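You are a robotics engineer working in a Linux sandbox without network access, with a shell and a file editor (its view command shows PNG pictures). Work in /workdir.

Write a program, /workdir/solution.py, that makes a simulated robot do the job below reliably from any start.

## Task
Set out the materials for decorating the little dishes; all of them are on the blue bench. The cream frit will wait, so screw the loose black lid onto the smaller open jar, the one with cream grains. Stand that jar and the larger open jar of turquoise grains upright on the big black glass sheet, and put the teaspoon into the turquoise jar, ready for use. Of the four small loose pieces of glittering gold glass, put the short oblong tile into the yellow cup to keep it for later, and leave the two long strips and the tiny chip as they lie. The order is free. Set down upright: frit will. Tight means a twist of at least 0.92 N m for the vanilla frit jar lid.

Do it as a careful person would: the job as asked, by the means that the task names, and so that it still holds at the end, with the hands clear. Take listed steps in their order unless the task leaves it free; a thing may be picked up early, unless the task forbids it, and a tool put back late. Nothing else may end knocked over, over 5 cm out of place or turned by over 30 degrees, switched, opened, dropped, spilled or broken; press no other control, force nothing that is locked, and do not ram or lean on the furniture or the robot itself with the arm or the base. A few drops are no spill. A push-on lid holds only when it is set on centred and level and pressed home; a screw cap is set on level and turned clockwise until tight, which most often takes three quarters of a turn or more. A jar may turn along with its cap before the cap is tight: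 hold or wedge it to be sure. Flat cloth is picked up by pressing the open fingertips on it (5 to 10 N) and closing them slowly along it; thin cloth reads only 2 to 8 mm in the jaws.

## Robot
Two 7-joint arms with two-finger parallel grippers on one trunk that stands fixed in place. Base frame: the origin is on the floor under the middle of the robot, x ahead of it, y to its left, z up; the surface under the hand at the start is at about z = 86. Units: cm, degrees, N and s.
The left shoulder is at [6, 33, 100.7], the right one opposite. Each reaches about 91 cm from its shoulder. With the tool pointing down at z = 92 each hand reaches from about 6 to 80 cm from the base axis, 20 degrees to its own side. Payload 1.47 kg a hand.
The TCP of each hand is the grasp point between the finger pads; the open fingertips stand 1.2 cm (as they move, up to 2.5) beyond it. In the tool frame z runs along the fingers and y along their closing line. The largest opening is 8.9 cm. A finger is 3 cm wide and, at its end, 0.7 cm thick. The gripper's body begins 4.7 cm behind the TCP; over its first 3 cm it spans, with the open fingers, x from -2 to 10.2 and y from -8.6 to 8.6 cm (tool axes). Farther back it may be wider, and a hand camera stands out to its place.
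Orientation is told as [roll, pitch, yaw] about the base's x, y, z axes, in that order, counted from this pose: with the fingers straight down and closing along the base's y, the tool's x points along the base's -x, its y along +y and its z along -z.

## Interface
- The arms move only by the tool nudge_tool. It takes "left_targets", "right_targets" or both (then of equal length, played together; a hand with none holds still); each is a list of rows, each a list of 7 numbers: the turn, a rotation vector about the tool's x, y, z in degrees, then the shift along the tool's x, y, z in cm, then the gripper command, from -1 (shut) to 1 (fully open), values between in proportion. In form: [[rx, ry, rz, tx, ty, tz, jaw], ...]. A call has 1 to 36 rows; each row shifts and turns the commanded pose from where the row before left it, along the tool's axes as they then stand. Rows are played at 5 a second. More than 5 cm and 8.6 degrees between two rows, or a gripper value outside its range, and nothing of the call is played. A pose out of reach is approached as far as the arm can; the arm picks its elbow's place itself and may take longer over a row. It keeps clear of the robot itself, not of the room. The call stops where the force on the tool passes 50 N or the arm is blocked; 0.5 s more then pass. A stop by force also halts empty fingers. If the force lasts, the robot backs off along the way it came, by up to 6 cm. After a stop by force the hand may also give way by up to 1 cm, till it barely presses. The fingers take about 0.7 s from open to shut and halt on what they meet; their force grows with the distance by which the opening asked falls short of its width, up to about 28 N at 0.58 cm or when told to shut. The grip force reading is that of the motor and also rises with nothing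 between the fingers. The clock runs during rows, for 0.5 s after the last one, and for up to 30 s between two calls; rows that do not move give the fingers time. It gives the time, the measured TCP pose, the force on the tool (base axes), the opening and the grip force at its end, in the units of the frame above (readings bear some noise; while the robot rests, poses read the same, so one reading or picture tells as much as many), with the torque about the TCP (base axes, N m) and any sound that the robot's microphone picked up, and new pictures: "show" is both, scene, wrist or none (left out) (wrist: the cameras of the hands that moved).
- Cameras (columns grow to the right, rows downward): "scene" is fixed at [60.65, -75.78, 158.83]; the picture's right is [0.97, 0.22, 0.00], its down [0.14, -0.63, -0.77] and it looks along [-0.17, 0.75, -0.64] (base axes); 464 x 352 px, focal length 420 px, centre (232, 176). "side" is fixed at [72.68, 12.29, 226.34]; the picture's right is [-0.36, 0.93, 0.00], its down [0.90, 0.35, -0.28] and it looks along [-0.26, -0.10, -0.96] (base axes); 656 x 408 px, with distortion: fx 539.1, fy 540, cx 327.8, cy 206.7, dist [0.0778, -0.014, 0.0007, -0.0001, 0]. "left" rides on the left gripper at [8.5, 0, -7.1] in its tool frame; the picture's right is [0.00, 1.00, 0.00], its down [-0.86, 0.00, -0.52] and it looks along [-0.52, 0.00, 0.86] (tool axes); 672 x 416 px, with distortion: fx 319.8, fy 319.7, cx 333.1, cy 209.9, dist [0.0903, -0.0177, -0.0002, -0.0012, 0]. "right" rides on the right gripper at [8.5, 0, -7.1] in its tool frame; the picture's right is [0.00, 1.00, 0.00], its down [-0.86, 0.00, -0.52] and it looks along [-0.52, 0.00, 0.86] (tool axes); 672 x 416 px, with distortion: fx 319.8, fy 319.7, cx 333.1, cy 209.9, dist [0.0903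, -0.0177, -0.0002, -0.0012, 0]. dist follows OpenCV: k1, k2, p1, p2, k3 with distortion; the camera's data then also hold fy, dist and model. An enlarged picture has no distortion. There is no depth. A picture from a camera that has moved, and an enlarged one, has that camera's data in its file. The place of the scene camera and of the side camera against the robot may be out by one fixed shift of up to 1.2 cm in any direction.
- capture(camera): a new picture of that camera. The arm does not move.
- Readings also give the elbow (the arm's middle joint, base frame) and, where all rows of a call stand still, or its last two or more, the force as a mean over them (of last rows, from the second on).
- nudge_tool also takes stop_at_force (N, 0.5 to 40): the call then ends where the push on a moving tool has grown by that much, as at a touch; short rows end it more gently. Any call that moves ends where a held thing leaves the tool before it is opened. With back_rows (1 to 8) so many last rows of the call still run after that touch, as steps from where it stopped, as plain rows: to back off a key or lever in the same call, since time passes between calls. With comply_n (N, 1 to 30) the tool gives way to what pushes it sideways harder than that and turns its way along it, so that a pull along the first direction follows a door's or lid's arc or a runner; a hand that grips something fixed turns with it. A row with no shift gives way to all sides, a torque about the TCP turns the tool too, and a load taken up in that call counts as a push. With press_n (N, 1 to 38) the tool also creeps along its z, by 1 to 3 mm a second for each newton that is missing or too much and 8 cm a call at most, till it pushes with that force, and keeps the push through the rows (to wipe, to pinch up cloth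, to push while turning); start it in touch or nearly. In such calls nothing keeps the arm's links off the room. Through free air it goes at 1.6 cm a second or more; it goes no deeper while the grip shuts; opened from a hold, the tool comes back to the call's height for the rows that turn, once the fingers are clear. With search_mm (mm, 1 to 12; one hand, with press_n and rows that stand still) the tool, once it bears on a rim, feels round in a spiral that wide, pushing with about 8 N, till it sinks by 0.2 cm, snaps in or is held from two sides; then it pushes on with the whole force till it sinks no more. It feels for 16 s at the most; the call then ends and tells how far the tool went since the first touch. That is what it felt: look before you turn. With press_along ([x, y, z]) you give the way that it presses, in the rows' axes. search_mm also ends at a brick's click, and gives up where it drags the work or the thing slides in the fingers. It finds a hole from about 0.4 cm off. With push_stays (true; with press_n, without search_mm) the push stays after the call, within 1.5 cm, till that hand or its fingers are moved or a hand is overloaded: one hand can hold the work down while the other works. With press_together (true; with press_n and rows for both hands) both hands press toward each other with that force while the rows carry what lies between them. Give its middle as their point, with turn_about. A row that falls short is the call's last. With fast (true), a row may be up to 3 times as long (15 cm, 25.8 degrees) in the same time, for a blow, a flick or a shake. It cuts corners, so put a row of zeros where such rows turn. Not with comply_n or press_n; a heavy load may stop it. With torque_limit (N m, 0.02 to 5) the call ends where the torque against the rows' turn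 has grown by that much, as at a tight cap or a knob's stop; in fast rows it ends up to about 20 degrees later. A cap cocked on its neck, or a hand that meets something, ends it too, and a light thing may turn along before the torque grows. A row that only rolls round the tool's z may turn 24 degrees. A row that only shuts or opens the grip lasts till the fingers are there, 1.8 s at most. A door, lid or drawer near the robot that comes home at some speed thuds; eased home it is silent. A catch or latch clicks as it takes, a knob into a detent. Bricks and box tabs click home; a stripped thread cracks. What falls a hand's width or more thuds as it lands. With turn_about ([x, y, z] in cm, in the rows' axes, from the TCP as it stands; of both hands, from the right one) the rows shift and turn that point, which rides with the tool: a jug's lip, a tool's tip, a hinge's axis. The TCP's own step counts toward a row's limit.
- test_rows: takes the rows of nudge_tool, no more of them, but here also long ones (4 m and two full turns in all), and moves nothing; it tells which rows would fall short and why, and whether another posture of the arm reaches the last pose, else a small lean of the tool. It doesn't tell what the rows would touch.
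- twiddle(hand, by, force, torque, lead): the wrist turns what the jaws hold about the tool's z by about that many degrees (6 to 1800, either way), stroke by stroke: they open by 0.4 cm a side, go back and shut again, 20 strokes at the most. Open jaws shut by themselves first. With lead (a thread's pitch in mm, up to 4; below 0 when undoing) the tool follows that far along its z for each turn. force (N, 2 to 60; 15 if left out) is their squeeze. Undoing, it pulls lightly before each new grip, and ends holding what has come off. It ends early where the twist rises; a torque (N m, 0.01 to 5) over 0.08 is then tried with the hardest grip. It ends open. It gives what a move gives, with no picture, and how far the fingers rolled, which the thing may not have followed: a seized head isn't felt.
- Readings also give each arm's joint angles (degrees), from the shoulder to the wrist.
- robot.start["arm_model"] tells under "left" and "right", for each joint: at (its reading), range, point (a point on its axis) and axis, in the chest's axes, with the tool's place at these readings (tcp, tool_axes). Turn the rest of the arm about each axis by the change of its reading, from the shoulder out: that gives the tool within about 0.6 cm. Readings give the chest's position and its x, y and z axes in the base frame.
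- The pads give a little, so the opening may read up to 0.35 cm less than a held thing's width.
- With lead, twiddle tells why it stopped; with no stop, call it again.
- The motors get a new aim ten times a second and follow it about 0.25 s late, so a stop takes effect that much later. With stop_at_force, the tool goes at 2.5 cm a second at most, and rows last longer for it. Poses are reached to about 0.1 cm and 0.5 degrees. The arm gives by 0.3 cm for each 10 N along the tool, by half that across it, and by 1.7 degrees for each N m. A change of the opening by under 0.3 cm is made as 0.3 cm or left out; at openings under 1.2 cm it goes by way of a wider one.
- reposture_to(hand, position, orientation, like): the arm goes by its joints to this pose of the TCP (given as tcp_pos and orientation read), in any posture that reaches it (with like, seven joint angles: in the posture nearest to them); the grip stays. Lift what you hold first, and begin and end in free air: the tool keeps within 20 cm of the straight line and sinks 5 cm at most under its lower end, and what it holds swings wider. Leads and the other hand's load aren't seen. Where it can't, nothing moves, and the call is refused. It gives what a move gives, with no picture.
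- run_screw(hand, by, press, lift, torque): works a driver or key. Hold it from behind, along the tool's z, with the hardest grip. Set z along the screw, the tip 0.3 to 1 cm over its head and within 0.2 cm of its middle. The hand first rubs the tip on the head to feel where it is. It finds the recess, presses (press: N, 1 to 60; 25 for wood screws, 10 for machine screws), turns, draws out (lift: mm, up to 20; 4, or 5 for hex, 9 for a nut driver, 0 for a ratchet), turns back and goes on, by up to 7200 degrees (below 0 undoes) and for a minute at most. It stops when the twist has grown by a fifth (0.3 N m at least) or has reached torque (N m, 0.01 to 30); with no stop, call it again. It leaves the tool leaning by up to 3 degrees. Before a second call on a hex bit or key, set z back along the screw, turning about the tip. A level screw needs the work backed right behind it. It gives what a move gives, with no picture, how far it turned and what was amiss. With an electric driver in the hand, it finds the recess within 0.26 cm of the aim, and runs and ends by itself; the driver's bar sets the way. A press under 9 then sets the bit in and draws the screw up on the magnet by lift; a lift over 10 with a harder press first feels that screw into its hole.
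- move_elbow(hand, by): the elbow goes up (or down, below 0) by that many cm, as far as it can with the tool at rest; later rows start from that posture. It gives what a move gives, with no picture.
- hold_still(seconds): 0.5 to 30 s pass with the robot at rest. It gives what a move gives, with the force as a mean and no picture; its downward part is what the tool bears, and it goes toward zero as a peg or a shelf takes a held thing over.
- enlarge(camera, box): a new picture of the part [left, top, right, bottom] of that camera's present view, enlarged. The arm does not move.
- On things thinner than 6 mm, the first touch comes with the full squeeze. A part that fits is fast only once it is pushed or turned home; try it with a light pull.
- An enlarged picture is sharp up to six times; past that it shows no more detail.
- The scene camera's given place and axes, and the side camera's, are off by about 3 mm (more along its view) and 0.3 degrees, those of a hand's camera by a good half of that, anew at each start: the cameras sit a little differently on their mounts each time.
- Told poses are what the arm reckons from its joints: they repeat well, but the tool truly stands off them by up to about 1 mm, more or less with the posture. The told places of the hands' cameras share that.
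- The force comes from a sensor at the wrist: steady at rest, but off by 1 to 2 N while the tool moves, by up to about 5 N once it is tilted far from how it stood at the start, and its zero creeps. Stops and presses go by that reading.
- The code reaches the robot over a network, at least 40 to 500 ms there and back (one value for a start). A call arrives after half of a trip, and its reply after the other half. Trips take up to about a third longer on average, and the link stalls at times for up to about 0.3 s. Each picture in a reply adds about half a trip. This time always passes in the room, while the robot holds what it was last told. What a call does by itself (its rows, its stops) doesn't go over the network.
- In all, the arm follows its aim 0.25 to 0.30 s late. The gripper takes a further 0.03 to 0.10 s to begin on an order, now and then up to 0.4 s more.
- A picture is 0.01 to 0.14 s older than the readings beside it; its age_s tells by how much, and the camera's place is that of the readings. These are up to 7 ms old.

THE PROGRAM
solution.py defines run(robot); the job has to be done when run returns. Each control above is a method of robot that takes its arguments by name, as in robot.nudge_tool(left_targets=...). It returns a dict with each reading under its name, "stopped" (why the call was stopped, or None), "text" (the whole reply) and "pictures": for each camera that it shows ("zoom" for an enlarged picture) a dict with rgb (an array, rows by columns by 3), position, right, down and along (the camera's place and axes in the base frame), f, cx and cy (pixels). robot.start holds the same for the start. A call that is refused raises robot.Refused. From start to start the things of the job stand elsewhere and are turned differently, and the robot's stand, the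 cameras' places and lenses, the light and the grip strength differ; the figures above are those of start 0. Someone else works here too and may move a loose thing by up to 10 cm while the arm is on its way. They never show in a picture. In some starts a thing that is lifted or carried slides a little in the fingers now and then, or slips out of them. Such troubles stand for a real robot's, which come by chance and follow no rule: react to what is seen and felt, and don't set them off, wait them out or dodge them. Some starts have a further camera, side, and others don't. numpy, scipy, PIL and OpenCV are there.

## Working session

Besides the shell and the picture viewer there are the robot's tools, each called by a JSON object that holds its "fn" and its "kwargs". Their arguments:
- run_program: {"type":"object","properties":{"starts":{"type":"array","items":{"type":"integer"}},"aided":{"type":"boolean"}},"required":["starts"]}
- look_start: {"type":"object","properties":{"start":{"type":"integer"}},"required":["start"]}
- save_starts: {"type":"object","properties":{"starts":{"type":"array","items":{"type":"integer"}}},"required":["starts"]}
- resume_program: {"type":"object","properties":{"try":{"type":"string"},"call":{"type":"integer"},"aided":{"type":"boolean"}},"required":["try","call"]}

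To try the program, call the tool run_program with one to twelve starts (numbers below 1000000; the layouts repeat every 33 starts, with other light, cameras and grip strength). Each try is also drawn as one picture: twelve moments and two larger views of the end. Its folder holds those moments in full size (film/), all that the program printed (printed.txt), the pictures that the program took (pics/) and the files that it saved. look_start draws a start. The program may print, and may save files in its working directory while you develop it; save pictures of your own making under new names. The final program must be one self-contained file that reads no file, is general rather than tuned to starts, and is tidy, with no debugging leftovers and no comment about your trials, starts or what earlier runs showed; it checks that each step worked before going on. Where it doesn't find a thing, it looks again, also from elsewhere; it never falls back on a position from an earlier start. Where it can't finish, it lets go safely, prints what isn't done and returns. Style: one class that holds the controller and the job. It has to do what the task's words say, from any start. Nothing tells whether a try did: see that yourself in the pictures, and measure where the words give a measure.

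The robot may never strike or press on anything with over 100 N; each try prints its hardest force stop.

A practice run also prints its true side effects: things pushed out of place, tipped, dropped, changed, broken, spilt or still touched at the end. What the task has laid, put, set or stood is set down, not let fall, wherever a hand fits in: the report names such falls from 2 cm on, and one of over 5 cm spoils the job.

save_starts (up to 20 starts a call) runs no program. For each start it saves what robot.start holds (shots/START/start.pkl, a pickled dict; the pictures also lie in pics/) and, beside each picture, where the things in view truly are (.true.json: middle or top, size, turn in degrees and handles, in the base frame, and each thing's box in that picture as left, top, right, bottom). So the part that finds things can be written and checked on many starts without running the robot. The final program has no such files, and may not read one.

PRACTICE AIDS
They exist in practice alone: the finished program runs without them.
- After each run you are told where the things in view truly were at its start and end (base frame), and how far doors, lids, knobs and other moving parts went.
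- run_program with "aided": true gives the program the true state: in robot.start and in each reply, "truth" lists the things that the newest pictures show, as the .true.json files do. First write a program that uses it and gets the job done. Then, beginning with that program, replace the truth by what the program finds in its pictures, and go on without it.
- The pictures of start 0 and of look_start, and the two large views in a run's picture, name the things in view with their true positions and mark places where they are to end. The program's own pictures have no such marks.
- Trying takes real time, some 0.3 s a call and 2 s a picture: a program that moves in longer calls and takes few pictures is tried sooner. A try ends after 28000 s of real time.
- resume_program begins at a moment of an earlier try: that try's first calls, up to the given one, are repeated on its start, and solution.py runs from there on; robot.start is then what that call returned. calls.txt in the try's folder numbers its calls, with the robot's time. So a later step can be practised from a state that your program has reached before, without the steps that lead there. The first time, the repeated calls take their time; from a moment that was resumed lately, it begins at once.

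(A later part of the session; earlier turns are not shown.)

```bash
cd /workdir && wc -l src/* && cat src/a_head.py src/b_motion.py
```

```text
  181 src/a_head.py
  237 src/b_motion.py
  245 src/c_vision.py
  429 src/d_job.py
 1092 total
"""Set out the frit jars, the teaspoon and the gold tile for decorating the dishes."""
import functools
import itertools

import cv2
import numpy as np
from scipy.ndimage import gaussian_filter1d
from scipy.optimize import minimize
from scipy.spatial.transform import Rotation

UP = np.array([0.0, 0.0, 1.0])
FINGERS_DOWN = np.diag([-1.0, 1.0, -1.0])
SIDE = {"left": 1, "right": -1}
SHOULDER = np.array([6.0, 33.0, 100.7])
OPEN = 8.87
WRIST_RANGE = 160.0
BENCH = 86.0
GLASS = 0.3
WORK_AREA = (22.0, 82.0, -72.0, 76.0)
TIGHT, AIMED_TWIST = 0.92, 1.15
SWERVES = (0, 4, -4, 8, -8, 12, -12, 16, -16)

# Stances of the left hand (x, y, z, heading), mirrored for the right; the last one is out of the other's way.
VIEWPOINTS = [(35, 12, 127, 180), (45, 18, 122, -90), (58, 14, 113, 0), (36, 62, 120, 135)]

# The right hand holds the jar from the side; it changes into and out of that posture at a place in free air.
HOLDING_POSTURE = [46, 13, -30, 141, 104, 81, -151]
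HOLDING_LEAN, HOLDING_HEIGHT = 85.0, 5.4
FREE_AIR = (40, -15, 114)

# Sizes in cm. "circle" is the radius and height of the edge or collar ring that marks the thing,
# "grip" the height of the TCP over its foot and the width that the fingers meet there.
ROUND = {
    "cup": dict(radius=3.4, height=5.5, circle=(3.33, 5.5)),
    "lid": dict(radius=3.35, height=1.6, circle=(3.28, 1.6), grip=(2.2, 6.7)),
    "turquoise": dict(radius=4.0, height=11.0, circle=(3.41, 9.25), ring=1, grip=(11.4, 6.6)),
    "vanilla": dict(radius=3.7, height=9.0, circle=(3.12, 7.2), ring=-1),
    "closed": dict(radius=3.7, height=9.4, circle=(3.28, 9.4), grip=(9.7, 6.7)),
}
THREAD_PITCH = 0.4
TILE_LENGTH, TILE_WIDTH = 2.8, 1.8
SPOON_LENGTH, SPOON_WIDTH = 14.0, 0.8
SPOON_OUTLINE = ([-7.0, -6.7, -5.5, -3.0, 0.0, 2.0, 2.5, 3.3, 4.5, 5.8, 6.6, 7.0],
                 [0.1, 0.42, 0.46, 0.36, 0.22, 0.22, 0.7, 1.25, 1.45, 1.2, 0.7, 0.2])


def unit(heading):
    """Level unit vector toward a heading in degrees."""
    return np.array([np.cos(np.radians(heading)), np.sin(np.radians(heading)), 0.0])


def at(place, z):
    return np.array([place[0], place[1], z], float)


def apart(a, b):
    """Level distance between two places."""
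    return float(np.hypot(a[0] - b[0], a[1] - b[1]))


def wrap(angle):
    return (angle + 180.0) % 360.0 - 180.0


def aim(heading, lean=0.0):
    """Tool axes with the camera toward heading and the fingers leaning to the camera's side."""
    return Rotation.from_euler("yz", [lean, heading + 180.0], degrees=True).as_matrix() @ FINGERS_DOWN


def outward(hand, place):
    """The heading from a hand's shoulder to a place: the middle of the wrist's range there."""
    return np.degrees(np.arctan2(place[1] - SHOULDER[1] * SIDE[hand], place[0] - SHOULDER[0]))


def stance(hand, position, heading, lean=0.0):
    """A pose as x, y, z, heading and lean, the heading counted so that the wrist can turn from one to another."""
    middle = outward(hand, position)
    return np.array([*position, middle + wrap(heading - middle), lean], float)


def in_reach(hand, pose):
    """The stance itself or, where an upright hand cannot get to it, the nearest one toward the shoulder."""
    shoulder = SHOULDER * [1, SIDE[hand], 1]
    reach = np.sqrt(63.8 ** 2 - (pose[2] + 24.7 - shoulder[2]) ** 2) + 7.6
    return pose - np.array([*unit(outward(hand, pose)) * max(apart(pose, shoulder) - reach, 0), 0, 0])


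def between(start, end, step, turn=7.5):
    """Stances from after start up to end, at most step cm and turn degrees apart."""
    change = abs(end - start)
    count = int(np.ceil(max(np.linalg.norm(change[:3]) / step, change[3:].sum() / turn, 1)))
    return list(np.linspace(start, end, count + 1)[1:])


def raised(pose, by):
    return pose + np.array([0, 0, by, 0, 0])


def astride(hand, thing, reach=0.0, turn=0.0, lean=0.0):
    """The stance with the fingertips on the bench on both sides of a flat thing, that far along it from its middle."""
    heading = thing["heading"] + turn
    toe = aim(heading, lean) @ [-1.5 * np.sign(lean), 0, tip_reach(2.5)]
    return stance(hand, at(thing["place"], BENCH) + reach * unit(thing["heading"]) - toe, heading, lean)


def wrist_allows(hand, pose):
    return abs(pose[3] - outward(hand, pose)) <= WRIST_RANGE


def tip_reach(width):
    """How far the fingertips stand beyond the TCP at an opening."""
    return float(np.interp(width, [0, 2.5, 3.5, 5, 6.7, 7.4, OPEN], [2.45, 2.47, 2.42, 2.27, 1.91, 1.7, 1.18]))


def hand_boxes(width):
    """The hand as boxes (x0, x1, y0, y1, z0, z1) in the tool frame: the fingers first, then the rest."""
    half, tip = width / 2, tip_reach(width)
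    finger = [(-1.5, 1.5, half, half + 0.75, tip - 2.0, tip),
              (-1.5, 1.5, half, half + 1.5, tip - 5.0, tip - 2.0),
              (-1.0, 1.0, half, half / 2 + 6.4, -7.7, tip - 5.0)]
    mirrored = [(a, b, -d, -c, e, f) for a, b, c, d, e, f in finger]
    return finger + mirrored + [(-2.2, 2.2, -5.2, 5.2, -8.0, -4.7), (-3.8, 3.8, -5.2, 5.2, -15.0, -8.0),
                                (7.0, 10.7, -1.4, 1.4, -9.3, -5.6), (3.8, 7.0, -0.6, 0.6, -12.0, -8.0),
                                (-5.5, -3.8, -2.0, 2.0, -12.0, -8.0), (-4.3, 4.3, -4.3, 4.3, -29.0, -15.0)]


def box_points(box, spacing=1.6):
    axes = [np.linspace(lo, hi, int(np.ceil((hi - lo) / spacing)) + 1) for lo, hi in zip(box[::2], box[1::2])]
    return np.array(list(itertools.product(*axes)))


@functools.lru_cache
def hand_points(width):
    return np.vstack([box_points(box) for box in hand_boxes(width)])


def project(view, points):
    """Pixel columns and rows of points in the base frame; far outside the picture where there are none."""
    rel = np.asarray(points, np.float32) - np.float32(view["position"])
    depth = rel @ np.float32(view["along"])
    scale = 1 / np.maximum(depth, 0.5)
    x, y = rel @ np.float32(view["right"]) * scale, rel @ np.float32(view["down"]) * scale
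    unseen = (depth < 0.5) | (x * x + y * y > 3.0)
    k1, k2, p1, p2, k3 = (float(k) for k in view.get("dist", np.zeros(5)))
    r2 = np.minimum(x * x + y * y, 3.0)
    gain = 1 + r2 * (k1 + r2 * (k2 + r2 * k3))
    u = view["cx"] + view["f"] * (x * gain + 2 * p1 * x * y + p2 * (r2 + 2 * x * x))
    v = view["cy"] + view.get("fy", view["f"]) * (y * gain + 2 * p2 * x * y + p1 * (r2 + 2 * y * y))
    return np.where(unseen, -99, u).astype(np.float32), np.where(unseen, -99, v).astype(np.float32)


def sample(view, image, points):
    """Values of an image of this view at a two-dimensional array of points; zero outside it."""
    return cv2.remap(np.asarray(image, np.float32), *project(view, points), cv2.INTER_LINEAR)


def level_grid(area, step, z):
    """Points of a level plane, rows along x and columns along y."""
    xs, ys = np.meshgrid(np.arange(area[0], area[1], step), np.arange(area[2], area[3], step), indexing="ij")
    return np.dstack([xs, ys, np.full_like(xs, z)]).astype(np.float32)


def around(place, reach):
    return (place[0] - reach, place[0] + reach, place[1] - reach, place[1] + reach)


def offsets(reach, step):
    """The x and y of a square kernel's cells."""
    line = np.arange(-round(reach / step), round(reach / step) + 1) * step
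    return np.meshgrid(line, line, indexing="ij")


def mean_under(image, kernel):
    kernel = np.asarray(kernel, np.float32)
    return cv2.filter2D(image, -1, kernel / kernel.sum(), borderType=cv2.BORDER_CONSTANT)


def ramp(value, low, high):
    return np.clip((value - low) / (high - low), 0.0, 1.0)


class FritSetter:
    """Drives both arms, finds the things with the hand cameras and does the job step by step.

    A step that goes wrong raises RuntimeError; the hands are then freed and the step is tried again.
    """

    def __init__(self, robot):
        self.robot = robot
        self.reading = robot.start
        self.aimed = {hand: self.pose(hand) for hand in SIDE}
        self.opening = dict.fromkeys(SIDE, OPEN)
        self.held = dict.fromkeys(SIDE)
        self.usual_posture = list(robot.start["right_joint angles"])
        self.bench_colour = {}
        self.camera_error = {}
        self.things = {}
        self.sheet = None
        self.loose = {"tile", "cup", "turquoise", "spoon", "lid", "vanilla"}
        self.awkward = []
        self.twist = 0.0
        self.done = set()

    # ---------------------------------------------------------------- moving

    def pose(self, hand):
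        turn = Rotation.from_euler("xyz", self.reading[hand + "_orientation"], degrees=True)
        return np.array(self.reading[hand + "_tcp_pos"], float), turn.as_matrix() @ FINGERS_DOWN

    def width(self, hand):
        return self.reading[hand + "_gripper_width"]

    def wrench(self, hand):
        return np.array([self.reading[hand + "_wrist_force"], self.reading[hand + "_moment"]], float)

    def now(self, hand):
        """The stance that the hand was last sent to."""
        position, axes = self.aimed[hand]
        heading = np.degrees(np.arctan2(axes[1, 1], axes[0, 1])) + 90
        wrist = outward(hand, position) + SIDE[hand] * self.reading[hand + "_joint angles"][6]
        lean = np.degrees(np.arctan2(axes[:, 2] @ unit(heading), -axes[2, 2]))
        return np.array([*position, wrist + wrap(heading - wrist), lean])

    def play(self, hand, stances, **stops):
        """Go through the stances, one a row. Gives True if a touch or the twist stopped the hand."""
        for first in range(0, len(stances), 36):
            rows = []
            for pose in stances[first:first + 36]:
                position, axes = self.aimed[hand]
                self.aimed[hand] = (pose[:3], aim(*pose[3:]))
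                turn = Rotation.from_matrix(axes.T @ self.aimed[hand][1]).as_rotvec(degrees=True)
                row = [*turn, *(axes.T @ (pose[:3] - position)), 2 * self.opening[hand] / OPEN - 1]
                rows.append([round(float(value), 5) for value in row])
            self.reading = self.robot.nudge_tool(**{hand + "_targets": rows}, **stops)
            if self.reading["stopped"]:
                self.aimed = {side: self.pose(side) for side in SIDE}
            elif "out of reach" in self.reading["text"]:
                self.reading = self.robot.hold_still(seconds=0.5)
                self.aimed[hand] = self.pose(hand)
            self.check_hold(hand)
            if self.reading["stopped"]:
                return True
        return False

    def move(self, hand, *corners, step=3.5, **stops):
        """Go straight from corner to corner, with a short rest at each; nothing may stop the hand."""
        corners = [self.now(hand), *corners]
        stances = [pose for start, end in zip(corners, corners[1:]) if abs(end - start).max() > 0.01
                   for pose in between(start, end, step) + [end]]
        if self.play(hand, stances, **stops):
            raise RuntimeError(f"the {hand} hand was stopped: {self.reading['stopped']}")
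        position, axes = self.pose(hand)
        turn = Rotation.from_matrix(axes.T @ aim(*corners[-1][3:])).magnitude()
        if np.linalg.norm(position - corners[-1][:3]) > 1.0 or np.degrees(turn) > 4:
            self.aimed[hand] = (position, axes)
            raise RuntimeError(f"the {hand} hand fell short of its aim")

    def rest(self, hand, rows=2):
        self.play(hand, [self.now(hand)] * rows)

    def set_jaws(self, hand, opening):
        if opening != self.opening[hand]:
            self.opening[hand] = opening
            self.rest(hand)

    def touch_down(self, hand, depth, force=3.0, step=0.15):
        """Sink until something is met, and give the height of the TCP there; None if nothing is."""
        start = self.now(hand)
        met = self.play(hand, between(start, raised(start, -depth), step), stop_at_force=force)
        return self.pose(hand)[0][2] if met else None

    def reposture(self, hand, pose, like):
        angles = Rotation.from_matrix(aim(*pose[3:]) @ FINGERS_DOWN).as_euler("xyz", degrees=True)
        self.reading = self.robot.reposture_to(hand=hand, position=pose[:3].tolist(), orientation=angles.tolist(), like=like)
        self.aimed[hand] = self.pose(hand)

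    def obstacles(self, ignored):
        """Upright cylinders (x, y, radius, top) around the things that have been seen."""
        cylinders = []
        for name, thing in self.things.items():
            if name in ignored:
                continue
            if name == "spoon":
                cylinders += [(*(thing["place"] + along * unit(thing["heading"])[:2]), 1.6, BENCH + 1.4)
                              for along in np.linspace(-5.6, 5.6, 6)]
            elif name == "turquoise" and "spoon" not in self.things:
                cylinders.append((*thing["place"], 5.0, BENCH + 16.5))
            elif name in ROUND:
                cylinders.append((*thing["place"], ROUND[name]["radius"], BENCH + GLASS + ROUND[name]["height"]))
        return cylinders

    def room(self, hand, stances, opening=None, ignored=()):
        """The least gap that the hand and its load leave to the things at these stances."""
        points = hand_points(round(self.width(hand) if opening is None else opening, 1))
        if self.held[hand]:
            points = np.vstack([points, self.held[hand]["points"]])
            ignored = (*ignored, self.held[hand]["name"])
        points = np.vstack([pose[:3] + points @ aim(*pose[3:]).T for pose in stances])
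        return min((np.maximum(np.hypot(points[:, 0] - x, points[:, 1] - y) - radius, points[:, 2] - top).min()
                    for x, y, radius, top in self.obstacles(ignored)), default=99.0)

    def roomiest(self, hand, choices, opening=None, ignored=(), liked=None):
        """Of several lists of stances, the one that leaves room and whose heading is nearest to the liked one."""
        if not choices:
            raise RuntimeError(f"the {hand} wrist cannot turn that far")
        liked = self.now(hand)[3] if liked is None else liked
        return max(choices, key=lambda stances: min(self.room(hand, stances, opening, ignored), 2.0)
                   - 0.002 * abs(stances[0][3] - liked))

    def need_room(self, hand, pose, name):
        if self.room(hand, [pose], ignored=(name,)) < 0.2:
            raise RuntimeError(f"there is no room for the {hand} hand at the {name}")

    def fly(self, hand, end, swerves=(0,), **pace):
        """Rise as far as needed to pass the things, cross over to a stance and sink to it."""
        start = self.now(hand)
        lowest = max(min(start[2], end[2]), 0 if self.held[hand] or apart(start, end) < 6 else BENCH + 16)
        aside = np.array([start[1] - end[1], end[0] - start[0], 0, 0, 0]) / max(apart(start, end), 1)
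        for level, swerve, share in itertools.product(lowest + np.arange(0, 24, 1.5), swerves, (0.5, 0.25, 0.75)):
            first, last = (in_reach(hand, raised(pose, level - pose[2])) if level > pose[2] else pose for pose in (start, end))
            corners = [first, first + share * (last - first) + swerve * aside, last] if swerve else [first, last]
            if (not swerve and share != 0.5) or (swerve and not 32 < corners[1][0] < 64):
                continue
            way = [pose for a, b in zip(corners, corners[1:]) for pose in between(a, b, 2.0, 15)]
            if self.room(hand, way) > min(1.2, self.room(hand, [first, last]) - 0.1) > 0.3:
                return self.move(hand, *corners, end, **pace)
        raise RuntimeError(f"there is no clear way for the {hand} hand")

    def skim(self, hand, name, gap):
        """Carry the load low toward a thing while the way is clear, and stop that far from it."""
        start, place = self.now(hand), self.things[name]["place"]
        way = between(start, np.array([*place, *start[2:]]), 1.0)
        clear = list(itertools.takewhile(lambda pose: apart(pose, place) > gap and self.room(hand, [pose]) > 2.5
                                         and wrist_allows(hand, pose), way))
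        if clear:
            self.move(hand, clear[-1], step=1.0)

    def to_viewpoint(self, hand, viewpoint):
        x, y, z, heading = viewpoint
        self.fly(hand, stance(hand, (x, y * SIDE[hand], z), heading * SIDE[hand]))

    def take_turn(self, hand):
        """Get the other hand out of this one's way."""
        self.to_viewpoint("left" if hand == "right" else "right", VIEWPOINTS[-1])

    # ---------------------------------------------------------------- holding

    def gripping(self, hand):
        return self.reading[hand + "_grasp_force"] > 2.5

    def grasp(self, hand, name, width, points, opening=0.0):
        """Close the fingers on a thing of this width; points outline it in the tool frame."""
        self.set_jaws(hand, opening)
        self.rest(hand, 1)
        if abs(self.width(hand) - width) > 0.45 or not self.gripping(hand):
            self.set_jaws(hand, min(max(self.width(hand), width) + 0.6, OPEN))
            self.things.pop(name, None)
            raise RuntimeError(f"the fingers missed the {name}")
        self.held[hand] = dict(name=name, width=self.width(hand), points=np.array(points), home=self.now(hand))

    def pinch(self, hand, name, pose, width, length, opening=0.0):
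        """Set the fingertips down at a flat thing, close them on it and lift it a little."""
        self.need_room(hand, pose, name)
        self.move(hand, raised(pose, 6.0), raised(pose, 1.6), step=1.2)
        self.rest(hand, 3)
        if (self.touch_down(hand, 2.4) or 99) > pose[2] + 0.75:
            raise RuntimeError(f"the fingers did not get down beside the {name}")
        thing, (position, axes) = self.things[name], self.pose(hand)
        outline = at(thing["place"], BENCH + 0.8) + np.linspace(-0.5, 0.5, 8)[:, None] * length * unit(thing["heading"])
        self.grasp(hand, name, width, (outline - position) @ axes, opening)
        self.move(hand, raised(self.now(hand), 1.8), step=0.6)

    def check_hold(self, hand):
        held = self.held[hand]
        if held and (self.width(hand) < held["width"] - 0.4 or not self.gripping(hand)):
            self.held[hand] = None
            self.things.pop(held["name"], None)
            raise RuntimeError(f"the {held['name']} slipped out of the fingers")

    def release(self, hand, play=1.2):
        self.held[hand] = None
        self.set_jaws(hand, min(self.width(hand) + play, OPEN))

    def put_back(self, hand):
        """Set what the hand holds down where it was taken from."""
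        home = self.held[hand]["home"]
        height = max(self.now(hand)[2] - home[2], 1.8)
        self.fly(hand, raised(home, height), step=2.0)
        self.touch_down(hand, height + 1.0, step=0.3)
        self.release(hand, 0.6)

    def free_hands(self):
        """After a setback: set down what is held and draw both hands up clear of everything."""
        for hand in SIDE:
            for action in (self.put_back, self.withdraw):
                try:
                    if action == self.withdraw or self.held[hand]:
                        action(hand)
                except (RuntimeError, self.robot.Refused) as trouble:
                    print(f"While freeing the {hand} hand: {trouble}")
                    self.aimed[hand] = self.pose(hand)

    def withdraw(self, hand):
        """Let go, lift the hand clear and bring it back to pointing down."""
        if self.held[hand]:
            self.touch_down(hand, self.now(hand)[2] - BENCH, step=0.3)
        if self.gripping(hand):
            self.release(hand)
        start = self.now(hand)
        if start[4] > 70:
            self.take_turn(hand)
            self.set_jaws(hand, OPEN)
            back = start - np.array([*5 * unit(start[3]), 0, 0]) * (start[2] < BENCH + 12)
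            self.move(hand, back, raised(back, BENCH + 24 - back[2]), stance(hand, FREE_AIR, 90, HOLDING_LEAN), step=2.5)
            self.reposture(hand, stance(hand, (36, -24, BENCH + 34), 130), self.usual_posture)
        elif start[2] < BENCH + 21:
            self.move(hand, raised(start, 2.0), in_reach(hand, raised(start, max(BENCH + 21 - start[2], 2.0))), step=2.5)
```

```bash
cd /workdir && cat src/c_vision.py
```

```text
    # ---------------------------------------------------------------- seeing

    def develop(self, hand, picture):
        """Add to a hand camera's picture its colours, taken against the blue of the bench, and where the fingers are."""
        view = dict(picture)
        rgb = cv2.GaussianBlur(np.float32(picture["rgb"]), (0, 0), 0.7) + 8
        blue = (rgb[..., 2] > 1.15 * rgb[..., :2].max(axis=2)) & (rgb[..., 2] > 60)
        if hand not in self.bench_colour or blue.mean() > 0.3:
            self.bench_colour[hand] = np.median(rgb[blue] if blue.any() else rgb.reshape(-1, 3), axis=0)
        view["colour"] = rgb / self.bench_colour[hand]
        red, green, light = np.moveaxis(np.log(view["colour"]), 2, 0)
        red, green = red - light, green - light
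        grain = np.sqrt(cv2.blur((light - cv2.blur(light, (7, 7))) ** 2, (5, 5)))
        view["not bench"] = ramp(np.maximum(red, green), 0.12, 0.38)
        view["yellow"] = ramp(red, 1.05, 1.5)
        shine = view["colour"][..., 0] - 1.9 * view["colour"][..., 2]
        brightest = np.maximum(cv2.dilate(cv2.blur(shine, (3, 3)), np.ones((7, 7))), 0.25)
        view["gold"] = ramp(shine / brightest, 0.25, 0.65) * view["yellow"]
        view["turquoise"] = ramp(green - red, 0.1, 0.25) * ramp(green, 0.25, 0.4)
        view["cream"] = ramp(red, 0.55, 0.7) * ramp(red, 1.4, 1.1) * ramp(light, -1.6, -1.3) * ramp(grain, 0.04, 0.09)
        view["plain dark"] = (ramp(abs(red - 0.5), 0.3, 0.2) * ramp(light, -0.2, -0.4) * ramp(grain, 0.12, 0.06))
        view["black"] = ramp(light, -1.0, -1.3) * ramp(red, 1.3, 1.0)
        view["free"] = np.ones(red.shape, np.float32)
        position, axes = self.pose(hand)
        for box in hand_boxes(self.width(hand))[:6]:
            grown = np.array(box) + np.tile([-0.25, 0.25], 3)
            pixels = np.column_stack(project(view, position + box_points(grown, 0.8) @ axes.T))
            pixels = pixels[pixels[:, 1] > 0]
            if len(pixels) > 2:
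                cv2.fillConvexPoly(view["free"], cv2.convexHull(np.int32(pixels)), 0.0)
        view["position"] = np.array(view["position"]) - axes[:, :2] @ self.camera_error.get(hand, np.zeros(2))
        return view

    def on_sheet(self, place, margin=0.0):
        return self.sheet is not None and cv2.pointPolygonTest(self.sheet, tuple(map(float, place)), True) > margin

    def foot_height(self, name):
        """The height of what a thing stands on: the sheet if it was last seen there, else the bench."""
        return BENCH + GLASS * (name in self.things and self.on_sheet(self.things[name]["place"]))

    def bare_ground(self, view, ground):
        """Places where the view shows the black "sheet" or the "bench", and how far around each it is bare."""
        step = 0.3
        grid = level_grid(WORK_AREA, step, BENCH + GLASS)
        colour = view["black"] if ground == "sheet" else 1 - view["not bench"]
        bare = cv2.morphologyEx(np.uint8(sample(view, colour * view["free"], grid) > 0.5), cv2.MORPH_CLOSE, np.ones((4, 4)))
        _, labels, stats, _ = cv2.connectedComponentsWithStats(cv2.morphologyEx(bare, cv2.MORPH_OPEN, np.ones((9, 9))))
        sizes = stats[:, cv2.CC_STAT_AREA] * (np.minimum(stats[:, 2], stats[:, 3]) * step > 10.5)
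        sizes[0] = 0
        if sizes.max() * step ** 2 < 250:
            return np.zeros((0, 2)), np.zeros(0)
        bare = labels == sizes.argmax()
        if ground == "sheet":
            self.sheet = cv2.convexHull(grid[bare, :2].copy())
        bare &= cv2.dilate(np.uint8(sample(view, view["gold"], grid) > 0.3), np.ones((9, 9))) == 0
        reach = cv2.distanceTransform(np.pad(np.uint8(bare), 1), cv2.DIST_L2, 5)[1:-1, 1:-1] * step
        return np.float64(grid[bare][:, :2]), reach[bare]

    @staticmethod
    def clear_of_gold(tile, heading, opening):
        """How far along the tile the fingers should stand to keep off the other pieces of gold glass."""
        along, across = offsets(5.0, 0.05)
        middle = at(tile["place"] + tile.get("shift", 0), BENCH + 2 * GLASS)
        gold = sample(tile["view"], tile["view"]["gold"], middle + along[..., None] * unit(heading) + across[..., None] * unit(heading + 90))
        others = (gold > 0.5) & ((abs(along) > TILE_LENGTH / 2 + 0.15) | (abs(across) > TILE_WIDTH / 2 + 0.15))
        gap = cv2.distanceTransform(np.uint8(~others), cv2.DIST_L2, 5) * 0.05
        track = (abs(across) > TILE_WIDTH / 2) & (abs(across) < opening / 2 + 0.75)
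        return max(np.arange(-1.0, 1.01, 0.1), key=lambda shift: min(gap[track & (abs(along - shift) < 1.5)].min(), 0.5) - 0.1 * abs(shift))

    @staticmethod
    def shows_tile_in(cup):
        """Whether the cup's plain floor shows the edges and the glitter of something that lies on it."""
        x, y = offsets(1.9, 0.1)
        red = np.log(sample(cup["view"], cup["view"]["colour"][..., 0], at(cup["place"], BENCH + 0.5) + np.dstack([x, y, 0 * x])) + 0.01)
        detail = cv2.GaussianBlur(red, (0, 0), 0.8) - cv2.GaussianBlur(red, (0, 0), 3.0)
        return np.percentile(abs(detail[np.hypot(x, y) < 1.9]), 92) > 0.052

    def find(self, view, name, area=WORK_AREA):
        """Where this view shows the named thing, as a dict with its "place" and the "score" of the match; else None."""
        if name == "tile":
            return self.find_tile(view, area)
        if name == "spoon":
            return self.find_spoon(view, area)
        return self.find_round(view, name, area)

    def find_round(self, view, name, area):
        """Search for the thing's circle where the colours suit it, then fit the circle."""
        step = 0.15
        radius, height = ROUND[name]["circle"]
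        area = np.array(area) + [-7, 7, -7, 7]
        grid = level_grid(area, step, self.foot_height(name) + height)
        x, y = offsets(6.0, step)
        distance = np.hypot(x, y) + 1e-6

        def share(colour, z, inner, outer):
            plane = level_grid(area, step, self.foot_height(name) + z)
            part = (distance > inner) & (distance < outer)
            seen = mean_under(sample(view, view["free"], plane), part)
            return mean_under(sample(view, view[colour] * view["free"], plane), part) / np.maximum(seen, 0.5)

        if name == "cup":
            suits = ramp(share("yellow", height, 0, 3.0), 0.55, 0.85)
        elif name == "turquoise":
            suits = ramp(share("turquoise", 4.0, 0, 3.5), 0.04, 0.2)
        elif name == "vanilla":
            suits = ramp(share("cream", 3.0, 0, 3.2), 0.12, 0.4) * ramp(share("plain dark", 9.4, 0, 3.0), 0.7, 0.5)
        elif name == "closed":
            suits = ramp(share("plain dark", height, 0, 2.8), 0.55, 0.8) * ramp(share("cream", 2.5, 0, 3.6), 0.01, 0.05)
        else:
            suits = ramp(share("plain dark", height, 0, 2.8), 0.55, 0.8) * ramp(share("plain dark", height, 4.3, 5.5), 0.6, 0.35)
        flat = cv2.GaussianBlur(sample(view, np.log(view["colour"] + 0.2), grid), (0, 0), 0.7)
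        free = cv2.erode(sample(view, view["free"], grid), np.ones((5, 5))) > 0.99
        along_x, along_y = np.gradient(flat, axis=(0, 1))
        tensor = [(along_x * along_x).sum(2), (along_x * along_y).sum(2), (along_y * along_y).sum(2)]
        weight = free / (tensor[0] + tensor[2] + 0.004)
        band = abs(distance - radius) < (0.25 if "ring" in ROUND[name] else 0.15)
        roundness = sum(cv2.filter2D(np.float32(part * weight), -1, np.float32(band * turn / distance ** 2 / band.sum()))
                        for part, turn in zip(tensor, (x * x - y * y, 4 * x * y, y * y - x * x)))
        score = (roundness * suits)[40:-40, 40:-40].copy()
        for _ in range(3):
            row, column = np.unravel_index(score.argmax(), score.shape)
            if score[row, column] < 0.12:
                break
            found = self.fit_circle(view, name, grid[row + 40, column + 40])
            if found:
                return dict(found, score=found["score"] * float(suits[row + 40, column + 40]))
            score[max(row - 5, 0):row + 6, max(column - 5, 0):column + 6] = 0
        return None

    @staticmethod
    def fit_circle(view, name, centre, least=0.5):
        """Fit the thing's circle near a centre, ray by ray; None unless that share of it is seen."""
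        radius, ring = ROUND[name]["circle"][0], ROUND[name].get("ring")
        rays = np.array([unit(angle) for angle in range(0, 360, 4)])
        step = 0.02
        steps = np.arange(-45, 46) * step
        centre, design = np.array(centre, float), np.column_stack([rays[:, :2], np.ones(len(rays))])
        for window in (0.45, 0.3, 0.2):
            points = centre + rays[:, None] * (radius + steps)[None, :, None]
            lines = gaussian_filter1d(sample(view, view["colour"], points), 2.0, axis=1)
            lines = gaussian_filter1d(lines, 0.7, axis=0, mode="wrap")
            if ring:
                line = ring * (lines[..., 0] - 0.35 * lines[..., 2])
                response = line - (np.roll(line, 16, axis=1) + np.roll(line, -16, axis=1)) / 2
                response = gaussian_filter1d(response, 3.0, axis=1)
            else:
                response = np.linalg.norm(np.roll(lines, 5, axis=1) - np.roll(lines, -5, axis=1), axis=2) / 2
            inside = abs(steps) <= window
            peak = response[:, inside].argmax(axis=1)
            miss = steps[inside][peak]
            usable = ((response[:, inside].max(axis=1) > 0.035) & (abs(miss) < window - step)
                      & (sample(view, view["free"], points[:, 30:61]).min(axis=1) > 0.99))
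            fit = np.zeros(3)
            for scale in (0.4, 0.25, 0.15, 0.12, 0.12):
                weight = usable * np.maximum(1 - ((miss - design @ fit) / scale) ** 2, 0) ** 2
                fit = np.linalg.solve(design.T * weight @ design + np.diag([0.1, 0.1, 6.0]), design.T * weight @ miss)
            centre[:2] += fit[:2]
        share = float(np.mean(usable & (abs(miss - design @ fit) < 0.12)))
        if share < least or abs(fit[2]) > 0.13:
            return None
        return dict(place=centre[:2], score=share, grown=fit[2])

    def find_spoon(self, view, area):
        """Match the spoon's outline against whatever is not bench; "heading" points from the handle to the bowl."""
        def outline(along, across):
            half = np.interp(along, *SPOON_OUTLINE, left=-9, right=-9)
            beyond = np.maximum(abs(across) - np.maximum(half, 0), abs(along) - SPOON_LENGTH / 2)
            inner = abs(across) < np.maximum(half - 0.1, 0.15 * (half > 0))
            return inner & (along < 2.2), inner & (along >= 2.2), (beyond > 0.5) & (beyond < 1.3)

        step = 0.25
        grid = level_grid(np.array(area) + [-9, 9, -9, 9], step, BENCH + 0.7)
        steel = view["not bench"] * (1 - view["yellow"]) * view["free"]
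        flat, beside = sample(view, steel, grid), sample(view, view["not bench"] * view["free"], grid)
        x, y = offsets(8.5, step)
        best = (0.0, None, None)
        for heading in range(0, 360, 6):
            c, s, _ = unit(heading)
            handle, bowl, margin = outline(x * c + y * s, y * c - x * s)
            score = np.minimum(mean_under(flat, handle) + 0.15, mean_under(flat, bowl)) - 1.5 * mean_under(beside, margin)
            cell = np.unravel_index(score.argmax(), score.shape)
            if score[cell] > best[0]:
                best = (score[cell], grid[cell], heading)
        if best[0] < 0.3:
            return None
        along, across = np.meshgrid(np.arange(-8.4, 8.5, 0.1), np.arange(-2.8, 2.85, 0.1), indexing="ij")
        handle, bowl, margin = outline(along, across)
        beyond = ~(handle | bowl) & (abs(across) < np.interp(along, *SPOON_OUTLINE) + 0.6) & (abs(along) < 7.7)
        height = np.interp(along, [-7, -5, 2, 7], [0.2, 0.3, 1.1, 1.1])

        def cover(pose):
            points = (at(pose, BENCH) + along[..., None] * unit(pose[2]) + across[..., None] * unit(pose[2] + 90)
                      + height[..., None] * UP)
            return sample(view, steel, points)

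        start = np.array([*best[1][:2], best[2]], float)
        weights = 2.0 * handle + bowl - beyond
        pose = minimize(lambda p: -(cover(p) * weights).sum(), start, method="Nelder-Mead",
                        options=dict(initial_simplex=start + np.vstack([np.zeros(3), np.diag([0.3, 0.3, 3])]),
                                     xatol=0.02, fatol=0.5)).x
        seen = cover(pose)
        score = min(seen[handle].mean() + 0.15, seen[bowl].mean()) - 1.5 * seen[margin].mean()
        return dict(place=pose[:2], heading=wrap(pose[2]), score=float(score)) if score > 0.45 else None

    def find_tile(self, view, area):
        """Match a gold oblong of the tile's size that has little gold about it; "heading" is along its length."""
        def beyond(along, across):
            return np.maximum(abs(along) - TILE_LENGTH / 2, abs(across) - TILE_WIDTH / 2)

        step, top = 0.1, BENCH + 2 * GLASS
        gold = view["gold"] * view["free"]
        coarse = level_grid(area, 0.4, top)
        x, y = offsets(3.2, 0.4)
        flat = sample(view, gold, coarse)
        likely = mean_under(flat, np.hypot(x, y) < 1.0) - mean_under(flat, abs(np.hypot(x, y) - 2.6) < 0.6)
        x, y = offsets(2.5, step)
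        best = (0.0, None, None)
        for _ in range(4):
            row, column = np.unravel_index(likely.argmax(), likely.shape)
            if likely[row, column] < 0.25:
                break
            likely[max(row - 4, 0):row + 5, max(column - 4, 0):column + 5] = 0
            grid = level_grid(around(coarse[row, column], 5.0), step, top)
            flat = sample(view, gold, grid)
            for heading in range(0, 180, 6):
                c, s, _ = unit(heading)
                out = beyond(x * c + y * s, y * c - x * s)
                score = (mean_under(flat, out < -0.1) - mean_under(flat, (out > 0.2) & (out < 0.7)))[25:-25, 25:-25]
                cell = np.unravel_index(score.argmax(), score.shape)
                if score[cell] > best[0]:
                    best = (score[cell], grid[25:-25, 25:-25][cell], heading)
        if best[0] < 0.62:
            return None
        along, across = offsets(2.0, 0.04)
        weights = -np.tanh(beyond(along, across) / 0.06) * (abs(beyond(along, across)) < 0.3)

        def cover(pose):
            return sample(view, gold, at(pose, top) + along[..., None] * unit(pose[2]) + across[..., None] * unit(pose[2] + 90))

        start = np.array([*best[1][:2], best[2]], float)
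        pose = minimize(lambda p: -(cover(p) * weights).sum(), start, method="Nelder-Mead",
                        options=dict(initial_simplex=start + np.vstack([np.zeros(3), np.diag([0.1, 0.1, 3])]),
                                     xatol=0.005, fatol=0.1)).x
        return dict(place=pose[:2], heading=wrap(pose[2]), score=float(best[0]))
```

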